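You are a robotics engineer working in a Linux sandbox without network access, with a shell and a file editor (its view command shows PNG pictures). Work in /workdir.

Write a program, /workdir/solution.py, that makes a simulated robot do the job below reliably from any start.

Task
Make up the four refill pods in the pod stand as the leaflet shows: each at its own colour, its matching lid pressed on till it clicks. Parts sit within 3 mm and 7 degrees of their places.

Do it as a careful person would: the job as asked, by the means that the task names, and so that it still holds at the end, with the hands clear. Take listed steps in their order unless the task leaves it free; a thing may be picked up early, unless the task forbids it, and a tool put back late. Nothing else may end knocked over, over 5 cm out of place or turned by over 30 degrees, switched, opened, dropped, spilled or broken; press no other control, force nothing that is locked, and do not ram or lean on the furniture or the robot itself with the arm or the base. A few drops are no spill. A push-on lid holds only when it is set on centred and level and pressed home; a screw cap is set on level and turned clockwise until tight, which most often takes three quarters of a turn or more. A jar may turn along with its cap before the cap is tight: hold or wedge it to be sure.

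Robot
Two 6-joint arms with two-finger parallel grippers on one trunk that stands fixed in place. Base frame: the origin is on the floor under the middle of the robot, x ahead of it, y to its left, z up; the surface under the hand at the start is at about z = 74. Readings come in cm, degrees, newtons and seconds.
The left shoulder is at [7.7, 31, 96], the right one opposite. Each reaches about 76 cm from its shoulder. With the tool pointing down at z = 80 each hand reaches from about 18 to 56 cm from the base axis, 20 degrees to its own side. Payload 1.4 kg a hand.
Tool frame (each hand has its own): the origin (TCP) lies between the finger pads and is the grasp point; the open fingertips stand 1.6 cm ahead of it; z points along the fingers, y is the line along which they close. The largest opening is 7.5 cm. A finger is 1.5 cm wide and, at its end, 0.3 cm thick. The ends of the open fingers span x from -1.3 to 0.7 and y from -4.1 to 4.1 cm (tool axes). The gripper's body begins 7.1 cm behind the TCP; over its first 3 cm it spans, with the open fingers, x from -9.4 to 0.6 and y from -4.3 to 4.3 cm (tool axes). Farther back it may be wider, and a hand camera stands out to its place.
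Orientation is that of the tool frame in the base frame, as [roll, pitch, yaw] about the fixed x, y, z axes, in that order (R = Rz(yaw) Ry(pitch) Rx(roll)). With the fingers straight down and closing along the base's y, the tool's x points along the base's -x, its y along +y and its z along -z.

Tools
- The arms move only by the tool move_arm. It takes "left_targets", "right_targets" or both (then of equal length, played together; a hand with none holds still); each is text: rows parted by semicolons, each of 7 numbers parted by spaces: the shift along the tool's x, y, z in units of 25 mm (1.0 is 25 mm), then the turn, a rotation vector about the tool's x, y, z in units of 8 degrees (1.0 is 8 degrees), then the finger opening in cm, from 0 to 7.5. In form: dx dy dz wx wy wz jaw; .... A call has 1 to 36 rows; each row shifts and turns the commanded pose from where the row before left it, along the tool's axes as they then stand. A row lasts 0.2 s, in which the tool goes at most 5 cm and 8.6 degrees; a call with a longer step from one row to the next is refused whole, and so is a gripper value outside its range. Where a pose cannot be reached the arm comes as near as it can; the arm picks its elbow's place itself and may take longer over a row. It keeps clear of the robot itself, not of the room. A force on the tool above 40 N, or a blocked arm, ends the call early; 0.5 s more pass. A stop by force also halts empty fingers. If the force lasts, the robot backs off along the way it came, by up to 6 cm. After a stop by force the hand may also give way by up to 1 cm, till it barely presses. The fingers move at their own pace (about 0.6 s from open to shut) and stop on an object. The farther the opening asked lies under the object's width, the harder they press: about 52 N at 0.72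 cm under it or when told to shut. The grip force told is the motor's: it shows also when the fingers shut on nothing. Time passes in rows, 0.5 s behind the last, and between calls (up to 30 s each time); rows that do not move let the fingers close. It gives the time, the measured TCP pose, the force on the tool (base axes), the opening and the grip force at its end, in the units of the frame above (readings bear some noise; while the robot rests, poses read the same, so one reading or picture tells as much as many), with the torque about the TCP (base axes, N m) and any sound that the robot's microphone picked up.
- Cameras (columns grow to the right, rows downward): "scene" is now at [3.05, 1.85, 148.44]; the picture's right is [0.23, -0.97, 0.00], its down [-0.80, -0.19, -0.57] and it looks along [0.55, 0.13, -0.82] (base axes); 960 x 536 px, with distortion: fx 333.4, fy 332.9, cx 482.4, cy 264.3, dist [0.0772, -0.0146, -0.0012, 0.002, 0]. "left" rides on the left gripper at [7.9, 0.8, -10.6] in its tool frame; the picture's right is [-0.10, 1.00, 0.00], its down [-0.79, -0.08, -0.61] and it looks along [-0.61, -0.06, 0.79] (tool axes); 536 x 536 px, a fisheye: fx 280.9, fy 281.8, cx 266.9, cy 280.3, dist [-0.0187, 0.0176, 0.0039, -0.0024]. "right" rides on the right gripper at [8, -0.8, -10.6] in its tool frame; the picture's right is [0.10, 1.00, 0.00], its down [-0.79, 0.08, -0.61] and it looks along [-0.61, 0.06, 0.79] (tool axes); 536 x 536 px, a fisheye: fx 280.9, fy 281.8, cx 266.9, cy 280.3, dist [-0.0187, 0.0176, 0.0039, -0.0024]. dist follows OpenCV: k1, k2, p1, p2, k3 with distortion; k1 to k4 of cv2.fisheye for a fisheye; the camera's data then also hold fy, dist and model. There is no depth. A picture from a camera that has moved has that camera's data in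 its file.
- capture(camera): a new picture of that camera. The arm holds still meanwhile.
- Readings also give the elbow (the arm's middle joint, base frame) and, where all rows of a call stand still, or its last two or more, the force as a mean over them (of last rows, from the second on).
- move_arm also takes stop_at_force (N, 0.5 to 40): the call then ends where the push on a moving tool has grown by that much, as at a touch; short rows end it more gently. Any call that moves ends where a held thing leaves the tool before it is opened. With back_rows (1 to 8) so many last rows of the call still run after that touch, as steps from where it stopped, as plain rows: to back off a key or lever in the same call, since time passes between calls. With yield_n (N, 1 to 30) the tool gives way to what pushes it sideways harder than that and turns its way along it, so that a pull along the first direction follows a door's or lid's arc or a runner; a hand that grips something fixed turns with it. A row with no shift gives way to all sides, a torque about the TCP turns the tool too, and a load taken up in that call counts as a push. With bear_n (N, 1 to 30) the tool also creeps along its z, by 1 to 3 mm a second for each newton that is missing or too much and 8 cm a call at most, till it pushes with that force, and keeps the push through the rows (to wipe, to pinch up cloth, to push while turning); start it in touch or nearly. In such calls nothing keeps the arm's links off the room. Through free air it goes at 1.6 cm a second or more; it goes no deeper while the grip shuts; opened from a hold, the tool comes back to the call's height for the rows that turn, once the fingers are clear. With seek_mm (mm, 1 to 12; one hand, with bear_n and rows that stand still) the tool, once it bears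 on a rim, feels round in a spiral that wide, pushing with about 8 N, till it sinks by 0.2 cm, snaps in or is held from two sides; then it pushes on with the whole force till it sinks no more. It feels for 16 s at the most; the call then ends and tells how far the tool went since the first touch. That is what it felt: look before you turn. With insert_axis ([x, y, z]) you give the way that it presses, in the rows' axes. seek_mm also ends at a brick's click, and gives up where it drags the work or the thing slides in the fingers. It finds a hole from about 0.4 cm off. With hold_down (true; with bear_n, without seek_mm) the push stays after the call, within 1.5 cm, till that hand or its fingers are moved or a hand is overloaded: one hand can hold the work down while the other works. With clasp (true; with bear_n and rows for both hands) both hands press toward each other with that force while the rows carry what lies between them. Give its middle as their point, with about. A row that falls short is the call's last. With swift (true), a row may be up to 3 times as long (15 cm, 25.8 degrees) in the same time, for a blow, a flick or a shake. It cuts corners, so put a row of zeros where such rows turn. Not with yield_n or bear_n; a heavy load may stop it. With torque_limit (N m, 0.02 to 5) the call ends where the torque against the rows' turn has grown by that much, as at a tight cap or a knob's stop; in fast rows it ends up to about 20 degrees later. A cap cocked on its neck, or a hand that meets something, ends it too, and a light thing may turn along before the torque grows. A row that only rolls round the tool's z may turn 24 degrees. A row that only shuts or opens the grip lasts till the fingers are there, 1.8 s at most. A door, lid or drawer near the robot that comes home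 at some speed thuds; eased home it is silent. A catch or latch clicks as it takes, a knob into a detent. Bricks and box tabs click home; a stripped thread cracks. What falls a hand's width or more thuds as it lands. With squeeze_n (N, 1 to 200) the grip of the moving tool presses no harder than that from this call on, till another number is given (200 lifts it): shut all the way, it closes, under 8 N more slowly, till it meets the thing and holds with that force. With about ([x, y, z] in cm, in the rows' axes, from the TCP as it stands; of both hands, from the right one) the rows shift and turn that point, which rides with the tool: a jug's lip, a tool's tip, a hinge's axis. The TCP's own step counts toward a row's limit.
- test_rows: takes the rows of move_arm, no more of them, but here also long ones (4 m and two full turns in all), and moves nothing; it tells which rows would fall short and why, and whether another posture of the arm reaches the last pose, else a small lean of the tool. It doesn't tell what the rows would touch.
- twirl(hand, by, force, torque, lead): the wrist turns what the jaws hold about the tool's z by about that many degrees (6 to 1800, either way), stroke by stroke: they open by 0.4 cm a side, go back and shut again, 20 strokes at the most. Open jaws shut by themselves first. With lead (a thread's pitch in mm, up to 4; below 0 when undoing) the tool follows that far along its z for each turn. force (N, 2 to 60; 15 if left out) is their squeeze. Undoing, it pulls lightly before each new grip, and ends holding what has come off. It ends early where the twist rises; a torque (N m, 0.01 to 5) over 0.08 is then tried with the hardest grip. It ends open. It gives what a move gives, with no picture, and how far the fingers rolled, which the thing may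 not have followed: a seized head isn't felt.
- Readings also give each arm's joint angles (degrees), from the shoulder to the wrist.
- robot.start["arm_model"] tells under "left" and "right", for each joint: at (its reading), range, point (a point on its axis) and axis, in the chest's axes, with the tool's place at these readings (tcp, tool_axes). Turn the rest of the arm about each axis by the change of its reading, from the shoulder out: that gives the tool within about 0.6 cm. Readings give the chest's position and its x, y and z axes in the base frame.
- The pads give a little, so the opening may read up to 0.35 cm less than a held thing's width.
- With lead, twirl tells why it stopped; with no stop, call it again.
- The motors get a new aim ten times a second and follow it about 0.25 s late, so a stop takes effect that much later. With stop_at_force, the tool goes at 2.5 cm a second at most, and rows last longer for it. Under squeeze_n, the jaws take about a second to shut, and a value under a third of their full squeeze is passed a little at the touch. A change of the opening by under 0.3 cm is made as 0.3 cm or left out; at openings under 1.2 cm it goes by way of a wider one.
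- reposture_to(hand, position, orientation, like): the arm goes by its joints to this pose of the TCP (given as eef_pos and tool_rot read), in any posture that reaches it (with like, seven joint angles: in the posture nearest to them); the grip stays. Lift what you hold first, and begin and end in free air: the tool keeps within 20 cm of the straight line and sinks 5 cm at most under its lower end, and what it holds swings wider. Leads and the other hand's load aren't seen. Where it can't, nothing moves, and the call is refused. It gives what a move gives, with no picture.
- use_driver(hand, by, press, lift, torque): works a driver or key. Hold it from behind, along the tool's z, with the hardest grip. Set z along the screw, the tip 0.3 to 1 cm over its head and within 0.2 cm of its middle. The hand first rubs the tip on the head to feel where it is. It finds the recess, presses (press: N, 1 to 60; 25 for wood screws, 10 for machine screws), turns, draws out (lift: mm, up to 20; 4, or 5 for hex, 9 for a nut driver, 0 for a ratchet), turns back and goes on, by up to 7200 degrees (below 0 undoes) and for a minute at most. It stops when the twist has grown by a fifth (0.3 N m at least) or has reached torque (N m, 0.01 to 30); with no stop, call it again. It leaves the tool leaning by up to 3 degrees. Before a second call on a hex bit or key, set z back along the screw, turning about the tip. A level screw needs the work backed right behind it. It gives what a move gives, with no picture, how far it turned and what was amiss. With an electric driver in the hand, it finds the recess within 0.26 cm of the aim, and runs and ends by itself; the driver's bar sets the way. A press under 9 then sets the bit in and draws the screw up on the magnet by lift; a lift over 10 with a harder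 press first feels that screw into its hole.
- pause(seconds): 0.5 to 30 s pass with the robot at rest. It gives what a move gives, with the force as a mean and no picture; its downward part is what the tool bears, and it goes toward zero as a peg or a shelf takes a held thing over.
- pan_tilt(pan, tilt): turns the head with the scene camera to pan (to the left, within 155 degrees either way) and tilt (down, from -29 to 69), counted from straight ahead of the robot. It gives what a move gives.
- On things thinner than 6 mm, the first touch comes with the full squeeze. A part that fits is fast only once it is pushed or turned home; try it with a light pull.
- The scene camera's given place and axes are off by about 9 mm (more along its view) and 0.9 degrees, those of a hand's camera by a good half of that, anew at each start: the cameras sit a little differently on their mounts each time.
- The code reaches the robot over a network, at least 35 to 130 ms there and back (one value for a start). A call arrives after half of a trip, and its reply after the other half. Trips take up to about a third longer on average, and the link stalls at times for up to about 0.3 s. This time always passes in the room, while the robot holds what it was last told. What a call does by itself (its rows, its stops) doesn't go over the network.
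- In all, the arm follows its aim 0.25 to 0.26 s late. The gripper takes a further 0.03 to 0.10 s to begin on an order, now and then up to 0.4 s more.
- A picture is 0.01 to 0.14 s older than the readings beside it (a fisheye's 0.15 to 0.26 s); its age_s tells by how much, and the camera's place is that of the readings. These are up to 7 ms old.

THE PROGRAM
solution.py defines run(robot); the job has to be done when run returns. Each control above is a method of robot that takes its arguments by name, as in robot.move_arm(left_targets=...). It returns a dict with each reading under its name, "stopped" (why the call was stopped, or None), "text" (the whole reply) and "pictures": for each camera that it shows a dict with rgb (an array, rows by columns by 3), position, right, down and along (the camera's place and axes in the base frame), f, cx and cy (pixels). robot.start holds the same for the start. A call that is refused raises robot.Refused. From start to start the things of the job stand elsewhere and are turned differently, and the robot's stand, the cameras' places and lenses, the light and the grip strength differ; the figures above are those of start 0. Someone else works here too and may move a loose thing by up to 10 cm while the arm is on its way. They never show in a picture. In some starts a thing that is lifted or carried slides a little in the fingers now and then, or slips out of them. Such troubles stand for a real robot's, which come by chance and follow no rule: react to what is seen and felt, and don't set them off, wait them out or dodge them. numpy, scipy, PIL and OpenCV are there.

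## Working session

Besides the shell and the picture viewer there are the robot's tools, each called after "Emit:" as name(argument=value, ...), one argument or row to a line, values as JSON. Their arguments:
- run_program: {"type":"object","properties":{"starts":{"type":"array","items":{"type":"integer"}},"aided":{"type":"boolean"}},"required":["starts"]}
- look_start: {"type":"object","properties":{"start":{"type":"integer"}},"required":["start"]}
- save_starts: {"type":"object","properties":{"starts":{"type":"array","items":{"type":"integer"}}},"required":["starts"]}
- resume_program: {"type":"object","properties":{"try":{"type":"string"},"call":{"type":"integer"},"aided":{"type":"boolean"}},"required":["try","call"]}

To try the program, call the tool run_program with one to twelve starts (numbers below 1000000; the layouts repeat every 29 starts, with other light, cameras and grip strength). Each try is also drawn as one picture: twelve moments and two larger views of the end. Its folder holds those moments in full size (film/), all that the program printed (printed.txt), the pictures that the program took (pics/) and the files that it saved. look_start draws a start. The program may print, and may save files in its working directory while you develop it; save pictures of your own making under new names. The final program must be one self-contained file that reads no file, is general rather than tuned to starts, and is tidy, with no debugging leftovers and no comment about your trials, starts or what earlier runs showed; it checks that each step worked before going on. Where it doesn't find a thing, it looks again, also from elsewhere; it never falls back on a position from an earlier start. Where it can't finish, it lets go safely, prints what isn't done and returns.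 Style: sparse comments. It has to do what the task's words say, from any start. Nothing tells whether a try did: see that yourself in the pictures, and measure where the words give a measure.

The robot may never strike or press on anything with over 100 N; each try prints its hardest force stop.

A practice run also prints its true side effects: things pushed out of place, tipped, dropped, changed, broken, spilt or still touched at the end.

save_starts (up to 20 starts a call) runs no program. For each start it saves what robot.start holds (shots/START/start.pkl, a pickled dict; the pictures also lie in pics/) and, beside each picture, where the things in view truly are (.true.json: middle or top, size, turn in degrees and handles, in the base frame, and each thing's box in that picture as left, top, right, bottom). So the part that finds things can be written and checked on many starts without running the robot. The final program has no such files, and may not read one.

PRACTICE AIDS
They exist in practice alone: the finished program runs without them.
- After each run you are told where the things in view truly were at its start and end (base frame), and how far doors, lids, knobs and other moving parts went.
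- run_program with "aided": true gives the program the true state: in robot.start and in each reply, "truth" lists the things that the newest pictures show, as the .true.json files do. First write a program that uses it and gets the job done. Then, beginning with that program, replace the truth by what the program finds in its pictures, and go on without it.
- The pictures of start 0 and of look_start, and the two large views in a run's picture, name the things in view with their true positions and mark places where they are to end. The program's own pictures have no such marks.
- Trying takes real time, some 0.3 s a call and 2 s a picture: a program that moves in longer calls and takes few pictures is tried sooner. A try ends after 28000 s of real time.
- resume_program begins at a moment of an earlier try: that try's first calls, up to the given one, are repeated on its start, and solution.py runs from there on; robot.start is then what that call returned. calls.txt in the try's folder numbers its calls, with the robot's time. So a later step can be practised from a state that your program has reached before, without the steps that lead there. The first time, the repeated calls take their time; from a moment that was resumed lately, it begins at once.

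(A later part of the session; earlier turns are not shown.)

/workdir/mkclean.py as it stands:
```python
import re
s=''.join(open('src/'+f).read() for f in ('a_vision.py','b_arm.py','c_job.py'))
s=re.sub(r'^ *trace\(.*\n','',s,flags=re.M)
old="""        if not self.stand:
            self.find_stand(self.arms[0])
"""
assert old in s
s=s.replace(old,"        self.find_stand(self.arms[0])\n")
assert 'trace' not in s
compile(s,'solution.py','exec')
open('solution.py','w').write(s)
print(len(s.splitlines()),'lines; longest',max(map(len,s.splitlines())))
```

```bash
cd /workdir && python mkclean.py && cmp solution.py clean_028.py; sed -n 1,400p solution.py
```

```text
1648 lines; longest 120
"""Makes up four refill pods in their stand: cups, then baskets, then discs, then lids.

The hand cameras are matched against edge models of the stand, the parts and the fingers.
That gives the place of each part and also calibrates the arms, whose readings are some degrees off.
Lengths are in cm, in the base frame unless a name says otherwise.
"""
from copy import copy
from itertools import product

import cv2
import numpy as np
from scipy.linalg import block_diag
from scipy.ndimage import map_coordinates, uniform_filter1d
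from scipy.spatial.transform import Rotation

UP = np.array([0.0, 0.0, 1.0])
DEG = np.pi / 180
TABLE_Z = 74.0
TRAY_Z = TABLE_Z + 0.4
TABLE_AREA = np.array([[22.0, -48.0], [66.0, 72.0]])
LEAFLET_X = 61.0  # beyond this, a part on white ground is a drawing
TABLE_RGB = np.array([0.917, 1.098, 0.984])
OPEN = 7.5
COLOURS = ('red', 'yellow', 'green', 'blue')
KINDS = ('cup', 'basket', 'disc', 'lid')
TINT = {'red': (0.82, -0.41, -0.41), 'yellow': (0.41, 0.41, -0.82), 'green': (-0.47, 0.75, -0.47),
        'blue': (-0.71, 0.0, 0.71), None: (0.0, 0.0, 1.0)}
BRIGHT = np.full(3, 0.58)
ANY_EDGE = 0.45  # weight of an edge of any colour beside that of the expected one

# Outlines of the round parts as (radius, height) from the foot up.
PROFILE = {
    'cup': [(1.70, 0.0), (2.08, 2.48), (2.51, 2.50), (2.53, 2.80), (2.30, 2.82), (2.17, 3.48)],
    'basket': [(1.40, 0.0), (1.85, 3.80)],
    'disc': [(1.55, 0.02), (1.55, 0.20), (0.57, 0.21), (0.57, 1.15)],
    'lid': [(2.505, 0.0), (2.51, 2.15), (2.33, 2.345)],
    'ring': [(2.565, 2.0), (2.565, 3.6)],
}
MOUTH = {'cup': (1.955, 3.5), 'basket': (1.71, 3.79), 'ring': (2.165, 3.61)}
DOTS = (1.12, 0.108, 0.21)  # a disc's twelve holes: radius of their ring, their own, height
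LYING = {'cup': 73 * DEG, 'basket': 83 * DEG, 'disc': 136 * DEG, 'lid': 90 * DEG}  # lean of a part on its side
LEAST_SCORE = {'cup': 9.0, 'basket': 3.5, 'disc': 3.5, 'lid': 9.0}  # for a fallen part to count as seen
DIMPLE = 0.51  # radius of the dent in a lid's top
SEAT_Z = {'cup': 76.03, 'basket': 76.32, 'disc': 79.48, 'lid': 78.88}
HOLE_X = 7.8 * np.array([-1.5, -0.5, 0.5, 1.5])
PLATE = (15.93, 3.93, 1.93)  # half length, half width, height
LABEL = (2.52, -3.72, -2.79, 2.05)  # half length, from y, to y, height

# Outline of a finger in tool axes, y counted from its pad.
FINGER = np.array([[-4.93, 0.17, -3.5], [-0.77, 0.0, 1.6], [0.58, 0.0, 1.6], [0.58, 0.275, 1.6],
                   [0.66, 0.70, -1.18], [0.77, 1.55, -3.5], [0.9, 2.6, -6.2], [-7.0, 0.2, -6.2]])


def unit(v):
    return v / (np.linalg.norm(v, axis=-1, keepdims=True) + 1e-12)


def turn(rotvec):
    return cv2.Rodrigues(np.array(rotvec, float))[0]


def turn_of(matrix):
    return Rotation.from_matrix(matrix).as_rotvec()


def heading(angle):
    return np.stack([np.cos(angle), np.sin(angle), np.zeros_like(angle)], -1)


def flat_distance(a, b):
    return float(np.hypot(a[0] - b[0], a[1] - b[1]))


def on_table(points):
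    return ((points[..., :2] > TABLE_AREA[0]) & (points[..., :2] < TABLE_AREA[1])).all(-1)


def lattice(span, cell, dims=2):
    steps = np.arange(-round(span / cell), round(span / cell) + 1) * cell
    return np.stack(np.meshgrid(steps, steps, steps if dims == 3 else [0.0], indexing='ij'), -1).reshape(-1, 3)


def hits(profile, eye, points, reach):
    """Whether the rays from eye, out to reach times the way to each point, meet a round body."""
    d = points - eye
    dz = np.where(np.abs(d[:, 2]) < 1e-9, 1e-9, d[:, 2])
    out = np.zeros(len(points), bool)
    for (r0, z0), (r1, z1) in zip(profile, profile[1:]):
        t0, t1 = (z0 - eye[2]) / dz, (z1 - eye[2]) / dz
        lo, hi = np.maximum(np.minimum(t0, t1), 0), np.minimum(np.maximum(t0, t1), reach)
        slope = (r1 - r0) / (z1 - z0)
        r = r0 + slope * (eye[2] - z0)
        a = d[:, 0] ** 2 + d[:, 1] ** 2 - (slope * dz) ** 2
        b = d[:, :2] @ eye[:2] - r * slope * dz
        c = eye[:2] @ eye[:2] - r * r
        for t in (lo, hi, np.clip(-b / np.maximum(a, 1e-9), lo, hi)):
            out |= (lo < hi) & ((a * t + 2 * b) * t + c < 0)
    return out


def edge_rows(points, tangents, outward, channel, tag):
    """Edge samples: point, tangent, outward direction, the colour that falls outward, a tag."""
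    n = len(points)
    return np.hstack([points] + [np.broadcast_to(v, (n, 3)) for v in (tangents, outward, channel)]
                     + [np.full((n, 1), tag)])


def circle_rows(radius, z, channel, tag, angles=None):
    if angles is None:
        count = int(14 + 16 * radius)
        angles = (np.arange(count) + 0.5) * 2 * np.pi / count
    out = heading(angles)
    return edge_rows(out * np.reshape(radius, (-1, 1)) + UP * np.reshape(z, (-1, 1)),
                     np.cross(UP, out), out, channel, tag)


def line_rows(a, b, outward, channel, tag, spacing=0.6):
    a, b = np.array(a, float), np.array(b, float)
    count = max(2, int(np.linalg.norm(b - a) / spacing))
    share = (np.arange(count) + 1) / (count + 1)
    return edge_rows(a + share[:, None] * (b - a), unit(b - a), outward, channel, tag)


def edge_normals(rows, eye):
    normal = unit(np.cross(rows[:, 3:6], rows[:, :3] - eye))
    return normal * np.sign((normal * rows[:, 6:9]).sum(1))[:, None]


def silhouette_rows(profile, eye, channel):
    rows = [circle_rows(r, z, channel, k) for k, (r, z) in enumerate(profile)]
    for k, ((r0, z0), (r1, z1)) in enumerate(zip(profile, profile[1:])):
        share = np.arange(0.15, z1 - z0 - 0.1, 0.25) / (z1 - z0)
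        cos = (r0 + (r1 - r0) * (eye[2] - z0) / (z1 - z0)) / (np.hypot(*eye[:2]) + 1e-9)
        if abs(cos) < 0.95 and len(share):
            for side in (-1, 1):
                angles = np.full(len(share), np.arctan2(eye[1], eye[0]) + side * np.arccos(cos))
                rows.append(circle_rows(r0 + share * (r1 - r0), z0 + share * (z1 - z0), channel, 10 + k, angles))
    rows = np.vstack(rows)
    return rows[~hits(profile, eye, rows[:, :3] + 0.012 * edge_normals(rows, eye), 9.0)]


class Body:
    """Something with a pose whose edges can be looked for; slack is the doubt in that pose."""

    def __init__(self, pos, rot=None):
        self.pos = np.array(pos, float)
        self.rot = np.eye(3) if rot is None else rot
        self.slack = np.array([2.0, 2.0, 0.02, 0.05 * DEG, 0.05 * DEG, 10 * DEG])
        self.pivot = np.zeros(3)
        self.moved = np.zeros(6)
        self.match = 0.0
        self.seen = 0

    def local(self, points):
        return (points - self.pos) @ self.rot

    def world(self, points):
        return np.asarray(points) @ self.rot.T + self.pos

    def shift(self, step):
        centre, rot = self.world(self.pivot), turn(step[3:])
        self.pos = centre + rot @ (self.pos - centre) + step[:3]
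        self.rot = rot @ self.rot
        self.moved = self.moved + step

    def edges(self, eye):
        rows = self.local_edges(self.local(eye))
        rows[:, :9] = (rows[:, :9].reshape(-1, 3) @ self.rot.T).reshape(-1, 9)
        rows[:, :3] += self.pos
        return rows


class Part(Body):
    def __init__(self, kind, colour, pos, rot=None, seated=False, filled=False, fallen=False):
        super().__init__(pos, rot)
        self.kind, self.colour = kind, colour if kind in ('cup', 'lid') else None
        self.radius, self.height = np.max(PROFILE[kind], 0)
        self.pivot = UP * (self.height if kind in MOUTH else self.height / 2)
        self.seated, self.filled, self.fallen = seated, filled, fallen

    def top(self, sign=1):
        """The height of the highest point, or with sign -1 of the lowest."""
        heights = np.array(PROFILE[self.kind]) @ [np.sin(self.lean()), sign * np.cos(self.lean())]
        return self.pos[2] + sign * heights.max()

    def middle(self):
        return self.world(UP * self.height / 2)

    def lean(self):
        return np.arccos(np.clip(self.rot[2, 2], -1, 1))

    def base(self):
        """The place on which the part rests."""
        return np.r_[self.middle()[:2], self.top(-1)]

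    def placed(self, pos, rot):
        """A copy, taken from the frame with this pose into the one that holds that frame."""
        return Part(self.kind, self.colour, pos + rot @ self.pos, rot @ self.rot, self.seated, self.filled, self.fallen)

    def relative_to(self, pos, rot):
        return self.placed(-pos @ rot, rot.T)

    def gap(self, points):
        x = self.local(points)
        return np.maximum(np.hypot(x[:, 0], x[:, 1]) - self.radius, np.abs(x[:, 2] - self.height / 2) - self.height / 2)

    def doubt(self, across, height, lean):
        self.slack = np.array([across, across, height, lean, lean, 3 * DEG * (self.kind == 'disc')]) + 1e-4
        return self

    def __str__(self):
        return f'{self.colour} {self.kind}' if self.colour else self.kind

    def local_edges(self, eye):
        rows, near = [np.zeros((0, 13))], np.arctan2(eye[1], eye[0])
        if self.colour or self.fallen or self.kind == 'disc' and not self.seated:
            outline = silhouette_rows(PROFILE[self.kind], eye, TINT[self.colour])
            # On the near side a seated part meets its own colour, or its mirror image in the ring.
            rows.append(outline[(outline[:, 6:9] @ heading(near) < 0.45) | (not self.seated)])
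        if eye[2] < -1 and self.fallen:
            foot = circle_rows(*PROFILE[self.kind][0], -BRIGHT if self.kind == 'lid' else BRIGHT, 26)
            rows.append(foot[hits(PROFILE[self.kind], eye, foot[:, :3] + 0.012 * edge_normals(foot, eye), 9.0)])
        if eye[2] < self.height + 1:
            return np.vstack(rows)
        if self.kind in MOUTH and not (self.filled and self.kind == 'cup'):
            mouth = circle_rows(*MOUTH[self.kind], -BRIGHT, 20)
            rows.append(mouth[(mouth[:, 6:9] @ heading(near) < 0.45) | (not self.filled)])
        if self.kind == 'basket' and self.seated:
            rows.append(circle_rows(1.88, self.height, BRIGHT, 21))
        if self.kind == 'lid':
            rows.append(circle_rows(*PROFILE['lid'][1], BRIGHT, 24, near + np.linspace(-1, 1, 15)))
            rows.append(circle_rows(DIMPLE, self.height, -BRIGHT, 25, near + np.pi + np.linspace(-1.3, 1.3, 9)))
        if self.kind == 'disc':
            ring, radius, z = DOTS
            dot = circle_rows(radius, z, -BRIGHT, 22, near + np.arange(4) * np.pi / 2)
            dots = np.vstack([dot + np.r_[ring * heading(k * np.pi / 6), np.zeros(10)] for k in range(12)])
            rows.append(dots[~hits(PROFILE['disc'], eye, dots[:, :3] + 0.05 * UP, 1.0)])
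            if self.seated:
                rows.append(circle_rows(0.59, self.height, BRIGHT, 23))
        return np.vstack(rows)

    def skin(self, eye):
        """The hull's patches facing the eye: points, areas as seen, which mirror the ceiling, which span the top."""
        hull, out = [(0.0, 0.0), *PROFILE[self.kind], (0.0, self.height)], heading(np.arange(20) * np.pi / 10)
        patches = []
        for (r0, z0), (r1, z1) in zip(hull, hull[1:]):
            count = int(np.hypot(r1 - r0, z1 - z0) / 0.5) + 1
            for r, z in np.linspace((r0, z0), (r1, z1), 2 * count + 1)[1::2]:
                patches.append(np.c_[out * r + UP * z, (out * (z1 - z0) - UP * (r1 - r0)) * r * np.pi / 10 / count])
        patches = np.vstack(patches)
        points, normals = self.world(patches[:, :3]), patches[:, 3:] @ self.rot.T
        back = unit(eye - points)
        area = (normals * back).sum(1)
        upward = 2 * area * normals[:, 2] / (normals ** 2).sum(1) - back[:, 2] > 0.15
        return [values[area > 0] for values in (points, area, upward, patches[:, 2] > self.height - 1e-3)]

    def hides(self, eye, points):
        eye, points = self.local(eye), self.local(points)
        hidden = hits(PROFILE[self.kind], eye, points, 1.0)
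        if self.kind in MOUTH:
            radius, z = MOUTH[self.kind]
            crossing = eye + (points - eye) * ((eye[2] - z) / np.maximum(eye[2] - points[:, 2:], 1e-6))
            hidden &= (np.maximum(np.hypot(*crossing.T[:2]), np.hypot(*points.T[:2])) > radius) | (points[:, 2] < 0)
        return hidden


def resting(kind, colour, place, lean, angle):
    """A part that rests on a place, leaning toward the heading angle."""
    part = Part(kind, colour, [0, 0, 0], turn(lean * heading(angle + np.pi / 2)), fallen=True)
    part.pos = place - part.base()
    return part


def rests(kind):
    """The leans and headings in which a part may come to rest, alone or against something."""
    return [(lean, angle) for lean, count in ((0, 1), (50 * DEG, 12), (LYING[kind], 24), (155 * DEG, 8), (np.pi, 1))
            for angle in np.arange(count) * 2 * np.pi / count]


class Stand(Body):
    """The stand with so many parts in each colour's pod; pods holds those parts in the stand's frame."""
    kind = 'stand'

    def __init__(self, xy, yaw, counts):
        super().__init__([xy[0], xy[1], TABLE_Z], turn(UP * yaw))
        self.counts, self.pods = dict(counts), {}
        for colour, x in zip(COLOURS, HOLE_X):
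            kinds = KINDS[:counts[colour]]
            self.pods[colour] = [Part(kind, colour, [x, 0, SEAT_Z[kind] - TABLE_Z], seated=True,
                                      filled=kind != kinds[-1]) for kind in kinds]

    def yaw(self):
        return np.arctan2(self.rot[1, 0], self.rot[0, 0])

    def hole(self, colour):
        return self.world([HOLE_X[COLOURS.index(colour)], 0, PLATE[2]])

    def label(self, colour):
        half, y0, y1, z = LABEL
        middle = [HOLE_X[COLOURS.index(colour)], (y0 + y1) / 2, z]
        return self.world(np.linspace([-0.9 * half, 0, 0], [0.9 * half, 0, 0], 9) + middle)

    def contents(self):
        return [part for parts in self.pods.values() for part in parts]

    def top(self):
        return self.pos[2] + max([MOUTH['ring'][1]] + [part.top() for part in self.contents()])

    def without(self, *colours):
        other = copy(self)
        other.pods = {colour: [] if colour in colours else parts for colour, parts in self.pods.items()}
        return other

    def landmarks(self):
        """The seated parts that show where each pod is: its lid, or else its cup and basket."""
        return [part for parts in self.pods.values() for part in parts[3:] or parts[:2]]

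    def gap(self, points):
        x = self.local(points)
        plate = np.max(np.c_[np.abs(x[:, :2]), x[:, 2]] - PLATE, 1)
        radius, top = PROFILE['ring'][1]
        rings = np.maximum(np.hypot(np.abs(x[:, :1] - HOLE_X).min(1), x[:, 1]) - radius, x[:, 2] - top)
        return np.min([plate, rings] + [part.gap(x) for part in self.contents()], 0)

    def covers(self, points, margin):
        return (np.abs(self.local(points)[..., :2]) < np.array(PLATE[:2]) + margin).all(-1)

    def local_edges(self, eye):
        x, y, top = PLATE
        corners = np.array([[-x, -y, 0], [x, -y, 0], [x, y, 0], [-x, y, 0]])
        rows = []
        for k in range(4):
            a, b = corners[k], corners[(k + 1) % 4]
            out = np.cross(unit(b - a), UP)
            if (eye - a) @ out < -1:
                rows.append(line_rows(a + top * UP, b + top * UP, out, -BRIGHT, 40))
        half, y0, y1, z = LABEL
        for colour, x in zip(COLOURS, HOLE_X):
            corners = np.array([[x - half, y0, z], [x + half, y0, z], [x + half, y1, z], [x - half, y1, z]])
            for k in range(4):
                a, b = corners[k], corners[(k + 1) % 4]
                rows.append(line_rows(a, b, np.cross(unit(b - a), UP), TINT[colour], 30, 0.22 if k % 2 else 0.4))
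            if not self.counts[colour]:
                inner = circle_rows(*MOUTH['ring'], -BRIGHT, 20)
                inner = inner[inner[:, 6:9] @ (eye - [x, 0, 0]) > -0.1 * (eye[2] - 3)]
                rows.append(np.vstack([inner, circle_rows(*PROFILE['ring'][1], BRIGHT, 21)]) + np.eye(13)[0] * x)
        rows = np.vstack(rows + [part.edges(eye) for part in self.landmarks()])
        return rows[~self.local_hides(eye, rows[:, :3] + 0.03 * UP)]

    def local_hides(self, eye, points):
        return np.any([hits(PROFILE['ring'], eye - [x, 0, 0], points - [x, 0, 0], 1.0) for x in HOLE_X]
                      + [part.hides(eye, points) for part in self.contents() if part.kind != 'disc'], 0)

    def hides(self, eye, points):
        return self.local_hides(self.local(eye), self.local(points))


class Fingers(Body):
    kind = 'fingers'

    def __init__(self, tcp, tool, opening):
        super().__init__(tcp, tool)
        self.opening = opening
        self.slack = np.r_[[0.5] * 3, [0.4 * DEG] * 3]

    def outline(self, side):
        return (FINGER + [0, self.opening / 2, 0]) * [1, side, 1]

    def local_edges(self, eye):
        rows = []
        for side in (-1, 1):
            v = self.outline(side)
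            rows += [line_rows(v[0], v[1], [0, -side, 0], -BRIGHT, 0, 0.5),
                     line_rows(v[2], v[3], UP, -BRIGHT, 1),
                     line_rows(v[3], v[4], [0, side, 0], -BRIGHT, 2, 0.35),
                     line_rows(v[4], v[5], [0, side, 0], -BRIGHT, 3, 0.3)]
        return np.vstack(rows)


class View(Body):
    """A hand camera's picture, balanced on the table's colour so that the table's brightness is 1."""

    def __init__(self, picture, lens, fingers, cov, tone):
        super().__init__(fingers.world(lens[0]), fingers.rot @ lens[1])
        self.pivot, self.cov, self.moved_cov = self.local(fingers.pos), cov, cov
        self.focal = np.array([picture['f'], picture['fy']])
        self.centre = np.array([picture['cx'], picture['cy']])
        self.dist = np.r_[np.array(picture['dist'])[::-1], 1.0]
        self.size = np.array(picture['rgb'].shape[1::-1])
        self.occluders, self.held = [], None
        self.lens_rot, self.opening = lens[1], fingers.opening
        self.whole = np.zeros(self.size[::-1], np.uint8)
        cv2.circle(self.whole, tuple(self.centre.astype(int)), int(1.08 * self.focal[0]), 1, -1)
        self.whole[:4] = self.whole[-4:] = self.whole[:, :4] = self.whole[:, -4:] = 0
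        self.free = self.whole * (self.gripper_mask(fingers) == 0)
        rgb = cv2.GaussianBlur(picture['rgb'].astype(np.float32), (0, 0), 0.6)
        smooth = cv2.GaussianBlur(rgb, (0, 0), 0.8)
        self.tone = self.table_tone(smooth, tone)
        gain = (TABLE_RGB / self.tone).astype(np.float32)
        self.rgb, logs = rgb * gain, np.log(smooth * gain + 0.03)
```

```bash
cd /workdir && sed -n 400,930p solution.py
```

```text
        self.rgb, logs = rgb * gain, np.log(smooth * gain + 0.03)
        self.soft = cv2.GaussianBlur(self.rgb, (0, 0), 1.2)
        red, blue, light = logs[..., 0] - logs[..., 1], logs[..., 2] - logs[..., 1], self.rgb.mean(2)
        self.hues = 3 * logs - 2.42 * logs.mean(2, keepdims=True)
        self.layers = {
            'red': (red > 0.45) & (blue > -0.5),
            'yellow': (blue < -0.45) & (red > -0.05) & (red < 0.6),
            'green': (red < -0.36) & (blue < -0.2),
            'blue': (blue > 0.3) & (red < 0),
            'table': (np.abs(red + 0.18) < 0.1) & (np.abs(blue + 0.11) < 0.1) & (light > 0.4),
            'dark': (light < 0.68) & (red > -0.12) & (red < 0.4) & (np.abs(blue) < 0.3),
            'grey': np.clip((blue + 0.075) / 0.06, 0, 1) * ((light > 0.53) & (np.abs(red) < 0.2) & (blue < 0.3)),
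            'white': np.clip((blue + 0.25) / 0.1, 0.6, 4) * ((light > 0.55) & (abs(red) < 0.3) & (abs(blue) < 0.3)),
        }

    def project(self, points):
        x = self.local(points)
        radius = np.hypot(x[..., 0], x[..., 1]) + 1e-12
        angle = np.minimum(np.arctan2(radius, x[..., 2]), 1.4)
        return x[..., :2] * (angle * np.polyval(self.dist, angle ** 2) / radius)[..., None] * self.focal + self.centre

    def gripper_mask(self, fingers):
        mask = np.zeros_like(self.whole)
        bar = np.array([[0.9, y, -5.9] for y in (-9, -4, 0, 4, 9)] + [[4, y, -11.5] for y in (9, 4, 0, -4, -9)])
        for outline in (fingers.outline(-1), fingers.outline(1), bar):
            dense = np.vstack([np.linspace(a, b, 6) for a, b in zip(outline, np.roll(outline, -1, 0))])
            cv2.fillPoly(mask, [np.round(self.project(fingers.world(dense))).astype(np.int32)], 1)
        return cv2.dilate(mask, np.ones((7, 7), np.uint8))

    def table_tone(self, rgb, tone):
        """The table's colour in this picture, sought near the one it last had."""
        points = lattice(34, 0.5) + [self.pos[0], self.pos[1], TABLE_Z]
        points = points[on_table(points)]
        samples = self.sample(rgb, self.project(points[self.visible(points)])) + 1
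        tone = np.median(samples, 0) if tone is None else tone
        for _ in range(3):
            alike = np.log(samples / tone).std(1) < 0.045
            if alike.sum() > 100:
                tone = np.median(samples[alike], 0)
        return tone

    def sample(self, image, uv):
        col, row = np.moveaxis(np.clip(np.round(uv), 0, self.size - 1).astype(int), -1, 0)
        return image[row, col]

    def sight(self, body):
        """The pixels where a body can show: the fingers hide neither themselves nor a wide held part."""
        unmasked = body is not None and (body.kind == 'fingers' or body is self.held and body.kind != 'disc')
        return self.whole if unmasked else self.free

    def visible(self, points, body=None):
        ok = self.sample(self.sight(body), self.project(points)) > 0
        if body is not None and body is self.held and body.kind in ('cup', 'lid'):
            _, y, z = self.lens_rot @ (self.local(points) - self.pivot).T
            ok &= (np.abs(y) < self.opening / 2 - 0.15) | (z > 1.7)
        for other in self.occluders:
            if other is not body and ok.any():
                ok[ok] = ~other.hides(self.pos, points[ok])
        return ok

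    def expected_edges(self, body):
        """The body's edges in sight: rows, 3-D normals, pixels, pixel normals, pixels per cm."""
        rows = body.edges(self.pos)
        normal = edge_normals(rows, self.pos)
        margin = normal * np.linalg.norm(rows[:, :3] - self.pos, axis=1, keepdims=True) * 2 / self.focal[0]
        ok = self.visible(rows[:, :3] + margin + 0.03 * UP, body) & self.visible(rows[:, :3] - margin + 0.03 * UP, body)
        rows, normal = rows[ok], normal[ok]
        uv = self.project(rows[:, :3])
        across = unit((self.project(rows[:, :3] + 0.01 * rows[:, 3:6]) - uv)[:, ::-1] * [1, -1])
        scale = ((self.project(rows[:, :3] + 0.01 * normal) - uv) * across).sum(1) * 100
        return rows, normal, uv, across * np.sign(scale)[:, None], np.abs(scale)

    def outline(self, body):
        """The rows and pixel normals of the edges in sight, leaving out the holes of discs."""
        rows, _, _, across, _ = self.expected_edges(body)
        return rows[rows[:, 12] != 22], across[rows[:, 12] != 22]

    def measure(self, body, reach):
        """For each edge sample: point, gradient, miss in pixels, whether an edge was found, tag."""
        rows, normal, uv, across, scale = self.expected_edges(body)
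        steps = np.arange(-reach - 1, reach + 1.01, 0.5)
        at = uv[:, None] + steps[:, None] * across[:, None]
        level = np.stack([map_coordinates(self.rgb[..., c], [at[..., 1], at[..., 0]], order=1, mode='nearest')
                          for c in range(3)], -1)
        change = level[:, :-2] - level[:, 2:]
        fall = (change * rows[:, None, 9:12]).sum(2) + ANY_EDGE * np.linalg.norm(change, axis=2)
        a, b, c = fall[:, :-2], fall[:, 1:-1], fall[:, 2:]
        peaks = np.where((b >= a) & (b >= c), b, 0) * np.exp(-0.5 * (steps[2:-2] / reach) ** 2)
        index = np.arange(len(rows)), peaks.argmax(1)
        miss = steps[2:-2][index[1]] + 0.25 * (a - c)[index] / np.minimum((a - 2 * b + c)[index], -1e-6)
        found = peaks[index] > np.where(rows[:, 12] < 30, 0.04, 0.1)
        return rows[:, :3], normal * scale[:, None], miss, found, rows[:, 12]

    def fit(self, bodies, reaches=(4, 2.5, 1.5, 1.5), camera=True):
        """Moves the bodies, and the camera, until the model's edges lie on the picture's.

        Where the first body is the stand, the others ride on it.
        """
        everything = [self] + list(bodies)
        riders = bodies[1:] if bodies[0].kind == 'stand' else []
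        prior = block_diag(np.linalg.inv(self.cov) if camera else 1e12 * np.eye(6),
                           *[np.diag(body.slack ** -2.0) for body in bodies])
        for reach in reaches:
            blocks, misses = [], []
            for k, body in enumerate(bodies, 1):
                points, gradient, miss, found, _ = self.measure(body, reach)
                body.seen = len(points)
                body.match = np.mean(found & (np.abs(miss) < 0.9)) if len(points) else 0.0
                points, gradient = points[found], gradient[found]
                block = np.zeros((len(points), len(prior)))
                for slot, sign in [(0, -1), (k, 1)] + [(1, 1)] * (body in riders):
                    lever = points - everything[slot].world(everything[slot].pivot)
                    block[:, 6 * slot:6 * slot + 6] = sign * np.hstack([gradient, np.cross(lever, gradient)])
                blocks.append(block)
                misses.append(miss[found])
            jac, miss = np.vstack(blocks), np.concatenate(misses)
            total = np.concatenate([self.moved * camera] + [body.moved for body in bodies])
            step = np.zeros(len(prior))
            for width in (reach, 0.5 * reach, 0.3 * reach, 0.3 * reach):
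                weighted = jac.T * (0.4 * reach) ** -2 / (1 + ((jac @ step - miss) / width) ** 2)
                info = weighted @ jac + prior
                step = np.linalg.solve(info, weighted @ miss - prior @ total)
            base = copy(bodies[0])
            for body, part in zip(everything, step.reshape(-1, 6)):
                body.shift(part)
            for body in riders:
                body.pos = bodies[0].world(base.local(body.pos))
        if camera:
            self.moved_cov = np.linalg.inv(info)[:6, :6]

    def slide(self, body, offsets):
        """Shifts the body by that offset which puts its edges on the strongest matching ones."""
        rows, across = self.outline(body)
        if not len(rows):
            return
        rows, across = rows[::1 + len(rows) // 160], across[::1 + len(rows) // 160]
        uv = self.project(rows[:, :3] + offsets[:, None])
        change = self.sample(self.soft, uv - 1.5 * across) - self.sample(self.soft, uv + 1.5 * across)
        score = (np.tanh((change * rows[:, 9:12]).sum(2) / 0.12) * self.sample(self.sight(body), uv)).sum(1)
        body.shift(np.r_[offsets[score.argmax()], 0, 0, 0])

    def top_view(self, centre, z, span, cell):
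        """A level grid at height z, its pixels, and which of them the picture shows."""
        points = lattice(span, cell) + [centre[0], centre[1], z]
        points = points.reshape(2 * round(span / cell) + 1, -1, 3)
        uv = self.project(points)
        known = self.sample(self.free, uv) * (np.linalg.norm(points - self.pos, axis=2) < 48)
        return points, uv, known.astype(np.float32)

    def shows(self, layer, points, body=None):
        """For those of the points that are in sight, whether they belong to a colour layer."""
        return self.sample(self.layers[layer], self.project(points[self.visible(points, body)]))

    def share(self, layer, points, body=None):
        shown = self.shows(layer, points, body)
        return shown.sum() / max(len(shown), 1)

    def spin_disc(self, disc, offsets=np.zeros((1, 3))):
        """Shifts and turns a disc onto its ring of holes, and tells how well that ring shows."""
        angles = np.arange(96) * 2 * np.pi / 96
        points = disc.world(heading(angles) * DOTS[0] + UP * DOTS[2])
        ok = self.visible(points, disc) & ~disc.hides(self.pos, points + 0.05 * UP)
        uv = self.project(points + offsets[:, None])
        level = map_coordinates(self.rgb.mean(2), [uv[..., 1], uv[..., 0]], order=1)
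        dark = (uniform_filter1d(level, 8, mode='wrap') - level)[:, ok]
        wave = dark @ np.exp(12j * angles[ok]) / (np.sqrt(ok.sum() * (dark ** 2).sum(1) / 2) + 0.1)
        best = (np.abs(wave) * np.abs(dark @ np.exp(12j * angles[ok]))).argmax()
        disc.shift(np.r_[offsets[best], 0, 0, 0])
        disc.rot = disc.rot @ turn(UP * np.angle(wave[best]) / 12)
        return abs(wave[best])

    def hollow(self, lid):
        """Whether a lid shows its open end; the closed one is all of one shade."""
        z = lid.height * (lid.local(self.pos)[2] > 0)
        face = lid.world(np.vstack([circle_rows(radius, z, UP, 0)[:, :3] for radius in (1.0, 1.4, 1.8)]))
        shades = np.log(self.sample(self.soft, self.project(face[self.visible(face, lid)])).max(1) + 0.01)
        return len(shades) > 20 and shades.std() > 0.12

    def confirms(self, part):
        """Whether enough of a fitted part is in sight, and its edges and its face both look right."""
        least = 0.76 if part.kind == 'basket' and not part.seated else 0.62
        if part.seen < 0.4 * len(part.edges(self.pos)) or part.match < least:
            return False
        if part.kind == 'disc':
            return self.spin_disc(part) > 0.45
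        if part.kind == 'lid' and not part.seated and self.hollow(part):
            return False
        face = lattice(1.0, 0.25) + UP * (part.height + 0.03)
        return self.share(part.colour or 'dark', part.world(face), part) > 0.7

    def blobs(self, layer, height, radius, centre, span):
        """Places near a centre where a colour layer shows a round patch."""
        points, uv, known = self.top_view(centre, TRAY_Z + height, span + 3, 0.2)
        field = self.sample(self.layers[layer], uv).astype(np.float32)
        if layer == 'white':
            known = known * (field > 0)
        distance = np.linalg.norm(lattice(3.6, 0.2), axis=1).reshape(37, 37)

        def mean(kernel):
            kernel = (kernel / kernel.sum()).astype(np.float32)
            cover = cv2.filter2D(known, -1, kernel)
            return cv2.filter2D(field * known, -1, kernel) / np.maximum(cover, 0.05), cover

        (inside, cover), (around, _) = mean(distance < radius), mean(np.abs(distance - radius - 0.9) < 0.4)
        score = (inside - around * (1.0 if layer == 'white' else 0.7)) * np.minimum(cover / 0.6, 1)
        score[np.linalg.norm(points[..., :2] - centre[:2], axis=2) > span] = 0
        for other in self.occluders:
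            if other.kind == 'stand':
                score[other.covers(points, 0.5)] = 0
        peaks = []
        while score.max() > 0.3 and len(peaks) < 8:
            peaks.append(points[np.unravel_index(score.argmax(), score.shape)])
            score[np.linalg.norm(points - peaks[-1], axis=2) < radius + 1.2] = 0
        return peaks

    def find_parts(self, sought, centre, span):
        """Parts of the sought kinds and colours that stand upright within span of a place."""
        guesses = [(kind, colour, peak) for kind, height in (('cup', 2.6), ('lid', 1.4)) for colour in sought[kind]
                   for peak in self.blobs(colour, height, 2.0, centre, span)[:2]]
        guesses += [(kind, None, peak) for kind, *patch in (('basket', 'dark', 3.8, 1.5), ('disc', 'white', 0.3, 1.4))
                    if sought[kind] for peak in self.blobs(*patch, centre, span)]
        found = []
        for part in sorted(filter(None, [self.match_part(*guess) for guess in guesses]), key=lambda part: -part.match):
            if all(flat_distance(part.pos, other.pos) > 3 and (not part.colour or str(part) != str(other))
                   for other in found):
                found.append(part)
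        return found

    def match_part(self, kind, colour, near):
        sway = np.sqrt(self.moved_cov[3, 3] + self.moved_cov[4, 4])
        part = Part(kind, colour, [near[0], near[1], TRAY_Z]).doubt(3.0, 0.3 + 20 * sway, sway)
        everything = self.occluders
        self.occluders = [other for other in everything
                          if other is self.held or other.kind == 'stand' or flat_distance(other.pos, near) > 3]
        self.slide(part, lattice(1.2 if colour else 0.6, 0.1))
        if kind == 'disc':
            self.spin_disc(part, lattice(0.3, 0.06))
        self.fit([part], (4, 2.5, 1.5, 1.5) if sway > DEG else (2.5, 1.5, 1.5), camera=False)
        good = abs(part.moved[2]) < 0.9 + 50 * sway and self.confirms(part)
        around = part.world(circle_rows(part.radius + 0.6, 0, UP, 0)[:, :3])
        if self.share('table', around, part) > 0.45:
            part.moved[2] += TRAY_Z - TABLE_Z
        elif part.pos[0] > LEAFLET_X and self.share('grey', around, part) > 0.3:
            good = False
        self.occluders = everything
        return part.doubt(3.0, 1.0 if kind == 'basket' else 0.12, 0) if good else None

    def blank(self, parts):
        """Leaves the pixels of these parts out of all further search."""
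        self.free = self.free.copy()
        for part in parts:
            points = part.middle() + 1.12 * (part.skin(self.pos)[0] - part.middle())
            cv2.fillConvexPoly(self.free, cv2.convexHull(np.round(self.project(points)).astype(np.int32)), 0)

    def rate(self, part, offsets):
        """Shifts a part to where its outline and its surface account best for the picture, and rates that."""
        rows, across = self.outline(part)
        uv = self.project(rows[:, :3] + offsets[:, None])
        cross, along = (((self.sample(self.hues, uv - 1.3 * way) - self.sample(self.hues, uv + 1.3 * way)) ** 2).sum(2)
< truncated lines 260-269 >
...t.shift(np.r_[offsets[score.argmax()], 0, 0, 0])
        part.match = score.max()
        if part.kind == 'lid' and self.hollow(part) == (part.local(self.pos)[2] > 0):
            part.match -= 5
        return part

    def try_rests(self, kind, colour, near):
        """A fallen part near a place, fitted and rated in each way that it may rest."""
        bare = self.share('table', circle_rows(3.0, 0, UP, 0)[:, :3] + [near[0], near[1], TABLE_Z]) > 0.5
        place = np.array([near[0], near[1], TABLE_Z if bare else TRAY_Z])
        parts = [self.rate(resting(kind, colour, place, *rest), lattice(1.56, 0.13)) for rest in rests(kind)]
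        for part in parts:
            part.match -= 1.5 * (min(abs(part.lean() - lean) for lean in (0, LYING[kind], np.pi)) > DEG)
        return parts

    def find_fallen(self, kind, colour, centre, span):
        """A part that has fallen, however it lies, or None."""
        colour = colour if kind in ('cup', 'lid') else None
        around, fits = circle_rows(3.8, 0, UP, 0)[:, :3], []
        for peak in self.blobs(colour or 'grey', 0.8 if kind == 'disc' else 2.7, 2.0 if colour else 1.3, centre, span):
            grey = self.shows('grey', peak + around) > 0.7
            drawn = peak[0] > LEAFLET_X and self.share('table', peak + around) < 0.5
            if on_table(peak) and not drawn and (colour or grey.sum() < 0.15 * len(grey)):
                fits += self.try_rests(kind, colour, peak)
        return max([part for part in fits if part.match > LEAST_SCORE[kind]], key=lambda part: part.match, default=None)

    def find_stand(self, centre, span):
        """Where the stand may be, by its dark plate: a place and a direction, give or take half a turn."""
        cell = 0.5
        points, uv, known = self.top_view(centre, TABLE_Z + 1.5, span + 18, cell)
        field = (self.sample(self.layers['dark'], uv) * 1.0 - self.sample(self.layers['table'], uv)) * known
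        window = lattice(18, cell).reshape(73, 73, 3)
        best = (-np.inf,)
        for yaw in np.arange(0, 180, 4) * DEG:
            beyond = (np.abs(window @ turn(UP * yaw))[..., :2] - PLATE[:2]).max(2)
            inside, around = beyond < -0.3, np.abs(beyond - 1.6) < 0.8
            score = cv2.filter2D(field, -1, inside / inside.sum() - 0.7 * around / around.sum(),
                                 borderType=cv2.BORDER_CONSTANT)[36:-36, 36:-36]
            index = np.unravel_index(score.argmax(), score.shape)
            if score[index] > best[0]:
                best = score[index], points[36:-36, 36:-36][index], yaw
        return best[1:]

    def match_stand(self, guess, span, reaches, known=False):
        """The stand fitted from a guess, and a copy of this view with the camera's pose set right by it."""
        whole, view = copy(guess), copy(self)
        others = [other for other in self.occluders if other.kind != 'stand']
        view.occluders = [whole] + others
        if span:
            view.slide(whole, lattice(span, span / 14))
        if reaches:
            view.fit([whole], reaches)
        # The pods have play in their holes, so they are fitted as things of their own in the end.
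        parts = {part: part.placed(whole.pos, whole.rot).doubt(0.08, 0.02, 0) for part in whole.landmarks()}
        bodies = [whole.without(*COLOURS), *parts.values()]
        view.occluders = bodies + others
        view.fit(bodies, (6, 4, 2.5, 1.5, 1.5))
        stand = copy(bodies[0])
        parts = {old: new.relative_to(stand.pos, stand.rot) for old, new in parts.items()
                 if new.match > 0.6 and new.seen > 14}
        stand.pods = {colour: [parts.get(part, part) for part in pod] for colour, pod in whole.pods.items()}
        _, gradient, miss, found, _ = map(np.concatenate, zip(*[view.measure(body, 1.5) for body in bodies]))
        good, weight = found & (np.abs(miss) < 1.1), (unit(gradient) @ stand.rot[:, :2]) ** 2
        labels = np.concatenate([view.shows(colour, stand.label(colour)) for colour in COLOURS])
        # The fit must be borne out along the stand, across it, and by the colours of its labels.
        labelled = labels.sum() + 2 * known > (len(labels) + 3) / 2
        stand.match = min(good @ weight / np.maximum(weight.sum(0), 12)) * labelled
        return stand, view


def tool(yaw, tilt):
    """Fingers down, leaning by tilt toward the heading yaw; the camera is on the near side."""
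    return turn(UP * yaw) @ turn([0, np.pi - tilt, 0])


def camera_axes(picture):
    return Rotation.from_matrix(np.array([picture['right'], picture['down'], picture['along']]).T).as_matrix()


def wall_y(picture):
    """Where the table ends at the wall on its right, as the scene camera shows it."""
    points = lattice(46, 1.0) + [42, -30, TABLE_Z]
    points = points[np.abs(points[:, 0] - 42) < 20]
    lens = np.array([[picture['f'], 0, picture['cx']], [0, picture['fy'], picture['cy']], [0, 0, 1]])
    uv = cv2.projectPoints((points - picture['position']) @ camera_axes(picture), np.zeros(3), np.zeros(3),
                           lens, np.array(picture['dist']))[0].reshape(-1, 93, 2)
    rgb = cv2.remap(cv2.blur(picture['rgb'], (3, 3)), uv.astype(np.float32), None, cv2.INTER_LINEAR) + 1.0
    alike = np.log(rgb / np.median(rgb[:14, 46:], (0, 1))).std(2) < 0.035
    table = cv2.morphologyEx(alike.astype(np.uint8), cv2.MORPH_OPEN, np.ones((4, 4)))
    return points[table.ravel() > 0, 1].min(initial=-40.0)


class Arm:
    """Moves a hand in true coordinates. The errors of its readings are learnt from its pictures."""
    JOINTS = [0, 1, 3, 4, 5, 6]

    def __init__(self, robot, side, right_bound):
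        self.robot, self.side, self.right_bound = robot, side, right_bound
        model = robot.start['arm_model'][side]
        chest, axes = np.array(robot.start['chest position']), np.array(robot.start['chest axes'])
        self.at = np.array(model['at'])[self.JOINTS] * DEG
        self.limits = np.array(model['range'])[self.JOINTS].T * DEG
        self.points = np.array(model['point'])[self.JOINTS] @ axes + chest
        self.axes = unit(np.array(model['axis'])[self.JOINTS] @ axes)
        self.tip = model['tcp'] @ axes + chest, Rotation.from_matrix((model['tool_axes'] @ axes).T).as_matrix()
        # Joint offsets, sag of three joints, shift of the base, turn of the camera's mount.
        self.errors = np.zeros(15)
        self.errors_cov = np.diag(np.r_[np.array([1.5, 1.5, 1.5, 3, 3, 3, 0.5, 0.5, 0.5]) * DEG,
                                        [0.7] * 3, [0.4 * DEG] * 3] ** 2)
        self.rest = np.zeros(3), np.eye(3)
        self.jaw, self.held, self.clicked, self.idle = OPEN, None, False, 0.0
        self.note(robot.start)
        picture = robot.start['pictures'][side]
        self.given_lens = (picture['position'] - self.read_pos) @ self.read_rot, self.read_rot.T @ camera_axes(picture)
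        self.lens, self.lens_fits, self.tone = self.given_lens, [], None
        self.find_lens(picture)

    def note(self, reply):
        self.read_pos = np.array(reply[self.side + '_eef_pos'])
        self.read_rot = Rotation.from_euler('xyz', reply[self.side + '_tool_rot'], degrees=True).as_matrix()
        self.q = np.array(reply[self.side + '_joint angles'])[self.JOINTS] * DEG
        self.opening = reply[self.side + '_grip_width']
        self.force = np.array(reply[self.side + '_wrist_force'])
        sounds = [line for line in reply.get('text', '').splitlines() if 'heard' in line]
        self.clicked |= any('snap' in sound or 'click' in sound for sound in sounds)

    def load(self):
        """How much harder the hand is pushed up than it was in free air, at its last look."""
        return self.force[2] - self.idle

    def find_lens(self, picture):
        """Finds how the camera sits on the hand from the outline of the open fingers."""
        fingers = Fingers(self.read_pos, self.read_rot, self.opening)
        view = View(picture, self.given_lens, fingers, np.eye(6), self.tone)
        view.slide(fingers, lattice(1.44, 0.12, 3))
        view.fit([fingers], (4, 3, 2, 1.5, 1.5), camera=False)
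        self.tone = view.tone
        if fingers.match > 0.72:
            self.lens_fits.append(np.r_[fingers.local(view.pos), turn_of(fingers.rot.T @ self.read_rot)])
            mean = np.median(self.lens_fits, 0)
            self.lens = mean[:3], turn(mean[3:]) @ self.given_lens[1]

    def forward(self, q):
        """The hand's pose at these joint angles, its Jacobian, and where the joints are."""
        rot, shift, points, axes = np.eye(3), np.zeros(3), [], []
        for point, axis, angle in zip(self.points, self.axes, q - self.at):
            points.append(rot @ point + shift)
            axes.append(rot @ axis)
            rot = rot @ turn(axis * angle)
            shift = points[-1] - rot @ point
        pos, points = rot @ self.tip[0] + shift, np.array(points)
        return pos, rot @ self.tip[1], np.hstack([np.cross(axes, pos - points), axes]).T, points

    def inverse(self, pos, rot, margin=0.0):
        """Joint angles for a read pose, and whether they reach it that far inside their limits."""
        q, weight = self.at, np.array([1, 1, 1, 20, 20, 20])
        for _ in range(25):
            now_pos, now_rot, jac, _ = self.forward(q)
            miss = weight * np.r_[pos - now_pos, turn_of(rot @ now_rot.T)]
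            if np.linalg.norm(miss) < 0.05:
                return q, True
            jac = jac * weight[:, None]
            step = np.linalg.solve(jac.T @ jac + 0.3 * np.eye(6), jac.T @ miss)
            q = np.clip(q + step * min(1, 0.5 / np.abs(step).max()), self.limits[0] + margin, self.limits[1] - margin)
        return q, False

    def deviation(self, q):
        """Shift and turn from the read to the true pose, and how they depend on the errors."""
        pos, rot, jac, _ = self.forward(q)
        lever = jac[2, 1:4] / 30
        true_pos, true_rot, *_ = self.forward(q + self.errors[:6] + np.r_[0, self.errors[6:9] * lever, 0, 0])
        return (true_pos - pos + self.errors[9:12] + self.rest[0],
                self.rest[1] @ true_rot @ turn(self.errors[12:]) @ rot.T,
                np.hstack([jac, jac[:, 1:4] * lever, block_diag(np.eye(3), rot)]))

    def pose(self):
        shift, spin, _ = self.deviation(self.q)
        return self.read_pos + shift, spin @ self.read_rot

    def as_read(self, pos, rot, rounds=2):
        shift, spin, _ = self.deviation(self.q)
        for _ in range(rounds):
            shift, spin, _ = self.deviation(self.inverse(pos - shift, spin.T @ rot)[0])
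        return pos - shift, spin.T @ rot

    def bearing(self, pos):
        return np.arctan2(pos[1] - self.points[0, 1], pos[0] - self.points[0, 0])

    def reaches(self, pos, rot):
        """Whether the arm gets to a pose with some room to spare, clear of the trunk and of what is on its right."""
        farther = pos + 1.3 * heading(self.bearing(pos))
        q, ok = self.inverse(*self.as_read(farther, rot, 1), margin=5 * DEG)
        _, _, jac, joints = self.forward(q)
        camera = pos + rot @ self.lens[0]
        stretched = np.linalg.svd(jac[:3, :3], compute_uv=False)[-1] < 2.0
        from_trunk = np.linalg.norm(np.vstack([camera, joints[3:]])[:, :2], 4, axis=1).min()  # a rounded box
        cramped = flat_distance(joints[4], joints[0]) < 26 or from_trunk < 21
        clear = min(joints[3:, 1].min() - 6.5, camera[1] - 4.0) > self.right_bound
        return ok and clear and not stretched and not cramped

    def can_work_at(self, pose):
        return self.reaches(pose[0] + UP * max(3.0, 85.0 - pose[0][2]), pose[1]) and self.reaches(*pose)

    def swivel(self, start, goal):
        """Poses on the line between two, turned as when all joints go evenly, which keeps those within their range."""
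        angles = np.linspace(*[self.inverse(*self.as_read(*pose))[0] for pose in (start, goal)], 7)
        places = np.linspace(start[0], goal[0], 7)
        return [(pos, self.deviation(q)[1] @ self.forward(q)[1]) for pos, q in zip(places, angles)]

    def send(self, rows, **options):
        text = ';'.join(' '.join(f'{value:.5f}' for value in (*row, self.jaw)) for row in rows)
        reply = self.robot.move_arm(**{self.side + '_targets': text}, **options)
        self.note(reply)
        return reply

    def move(self, *poses, pace=3.0, **options):
        """Goes in straight lines through true poses, by pace cm a row; no rotation given, none is made."""
        rows, last_pos, last_rot = [], self.read_pos, self.read_rot
        for pos, rot in poses:
            pos, rot = (pos - self.deviation(self.q)[0], last_rot) if rot is None else self.as_read(pos, rot)
            shift, spin = (pos - last_pos) @ last_rot, turn_of(last_rot.T @ rot)
            count = int(max(np.linalg.norm(shift) / pace, np.linalg.norm(spin) / (7 * DEG))) + 1
            rows += [np.r_[shift @ turn(spin * k / count) / 2.5, spin / (8 * DEG)] / count for k in range(count)]
            last_pos, last_rot = pos, rot
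        rows.append(np.zeros(6))
        for first in range(0, len(rows), 36):
            reply = self.send(rows[first:first + 36], **options)
            if reply['stopped']:
                break
        return reply

    def offset_aim(self, pos):
        """Where to aim a small correction: the shoulder sticks in it, so a stretched arm goes too far out and up."""
        out = heading(self.bearing(pos))
        stretch = np.clip(flat_distance(pos, self.points[0]) / 20 - 1.6, 0, 1)
        step = np.clip((pos - self.pose()[0]) @ out, -0.3, 0.3)
        return pos - step * stretch / (1 + 0.6 * stretch) * (0.6 * out + 0.9 * UP)

    def grip(self, jaw, **options):
        self.jaw = jaw
        return self.send([np.zeros(6)] * 2, **options)

    def look(self):
        self.note(self.robot.pause(seconds=0.5))
        picture = self.robot.capture(camera=self.side)['pictures'][self.side]
        self.read_rot = camera_axes(picture) @ self.given_lens[1].T
        self.read_pos = picture['position'] - self.read_rot @ self.given_lens[0]
        if len(self.lens_fits) < 5 and self.opening > OPEN - 0.1:
            self.find_lens(picture)
        self.rest, self.idle = (np.zeros(3), np.eye(3)), self.force[2]
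        basis = self.deviation(self.q)[2]
        cov = basis @ self.errors_cov @ basis.T + np.diag([0.06] * 3 + [0.2 * DEG] * 3) ** 2
        view = View(picture, self.lens, Fingers(*self.pose(), self.opening), cov, self.tone)
        self.tone = view.tone
        return view

    def learn(self, view):
        """Takes over the pose that a fitted view has found for the hand."""
        gain = self.errors_cov @ self.deviation(self.q)[2].T @ np.linalg.inv(view.cov)
        self.errors = self.errors + gain @ view.moved
        self.errors_cov = self.errors_cov - gain @ (view.cov - view.moved_cov) @ gain.T
        pos, rot = self.pose()
        self.rest = view.world(view.pivot) - pos, view.rot @ self.lens[1].T @ rot.T
```

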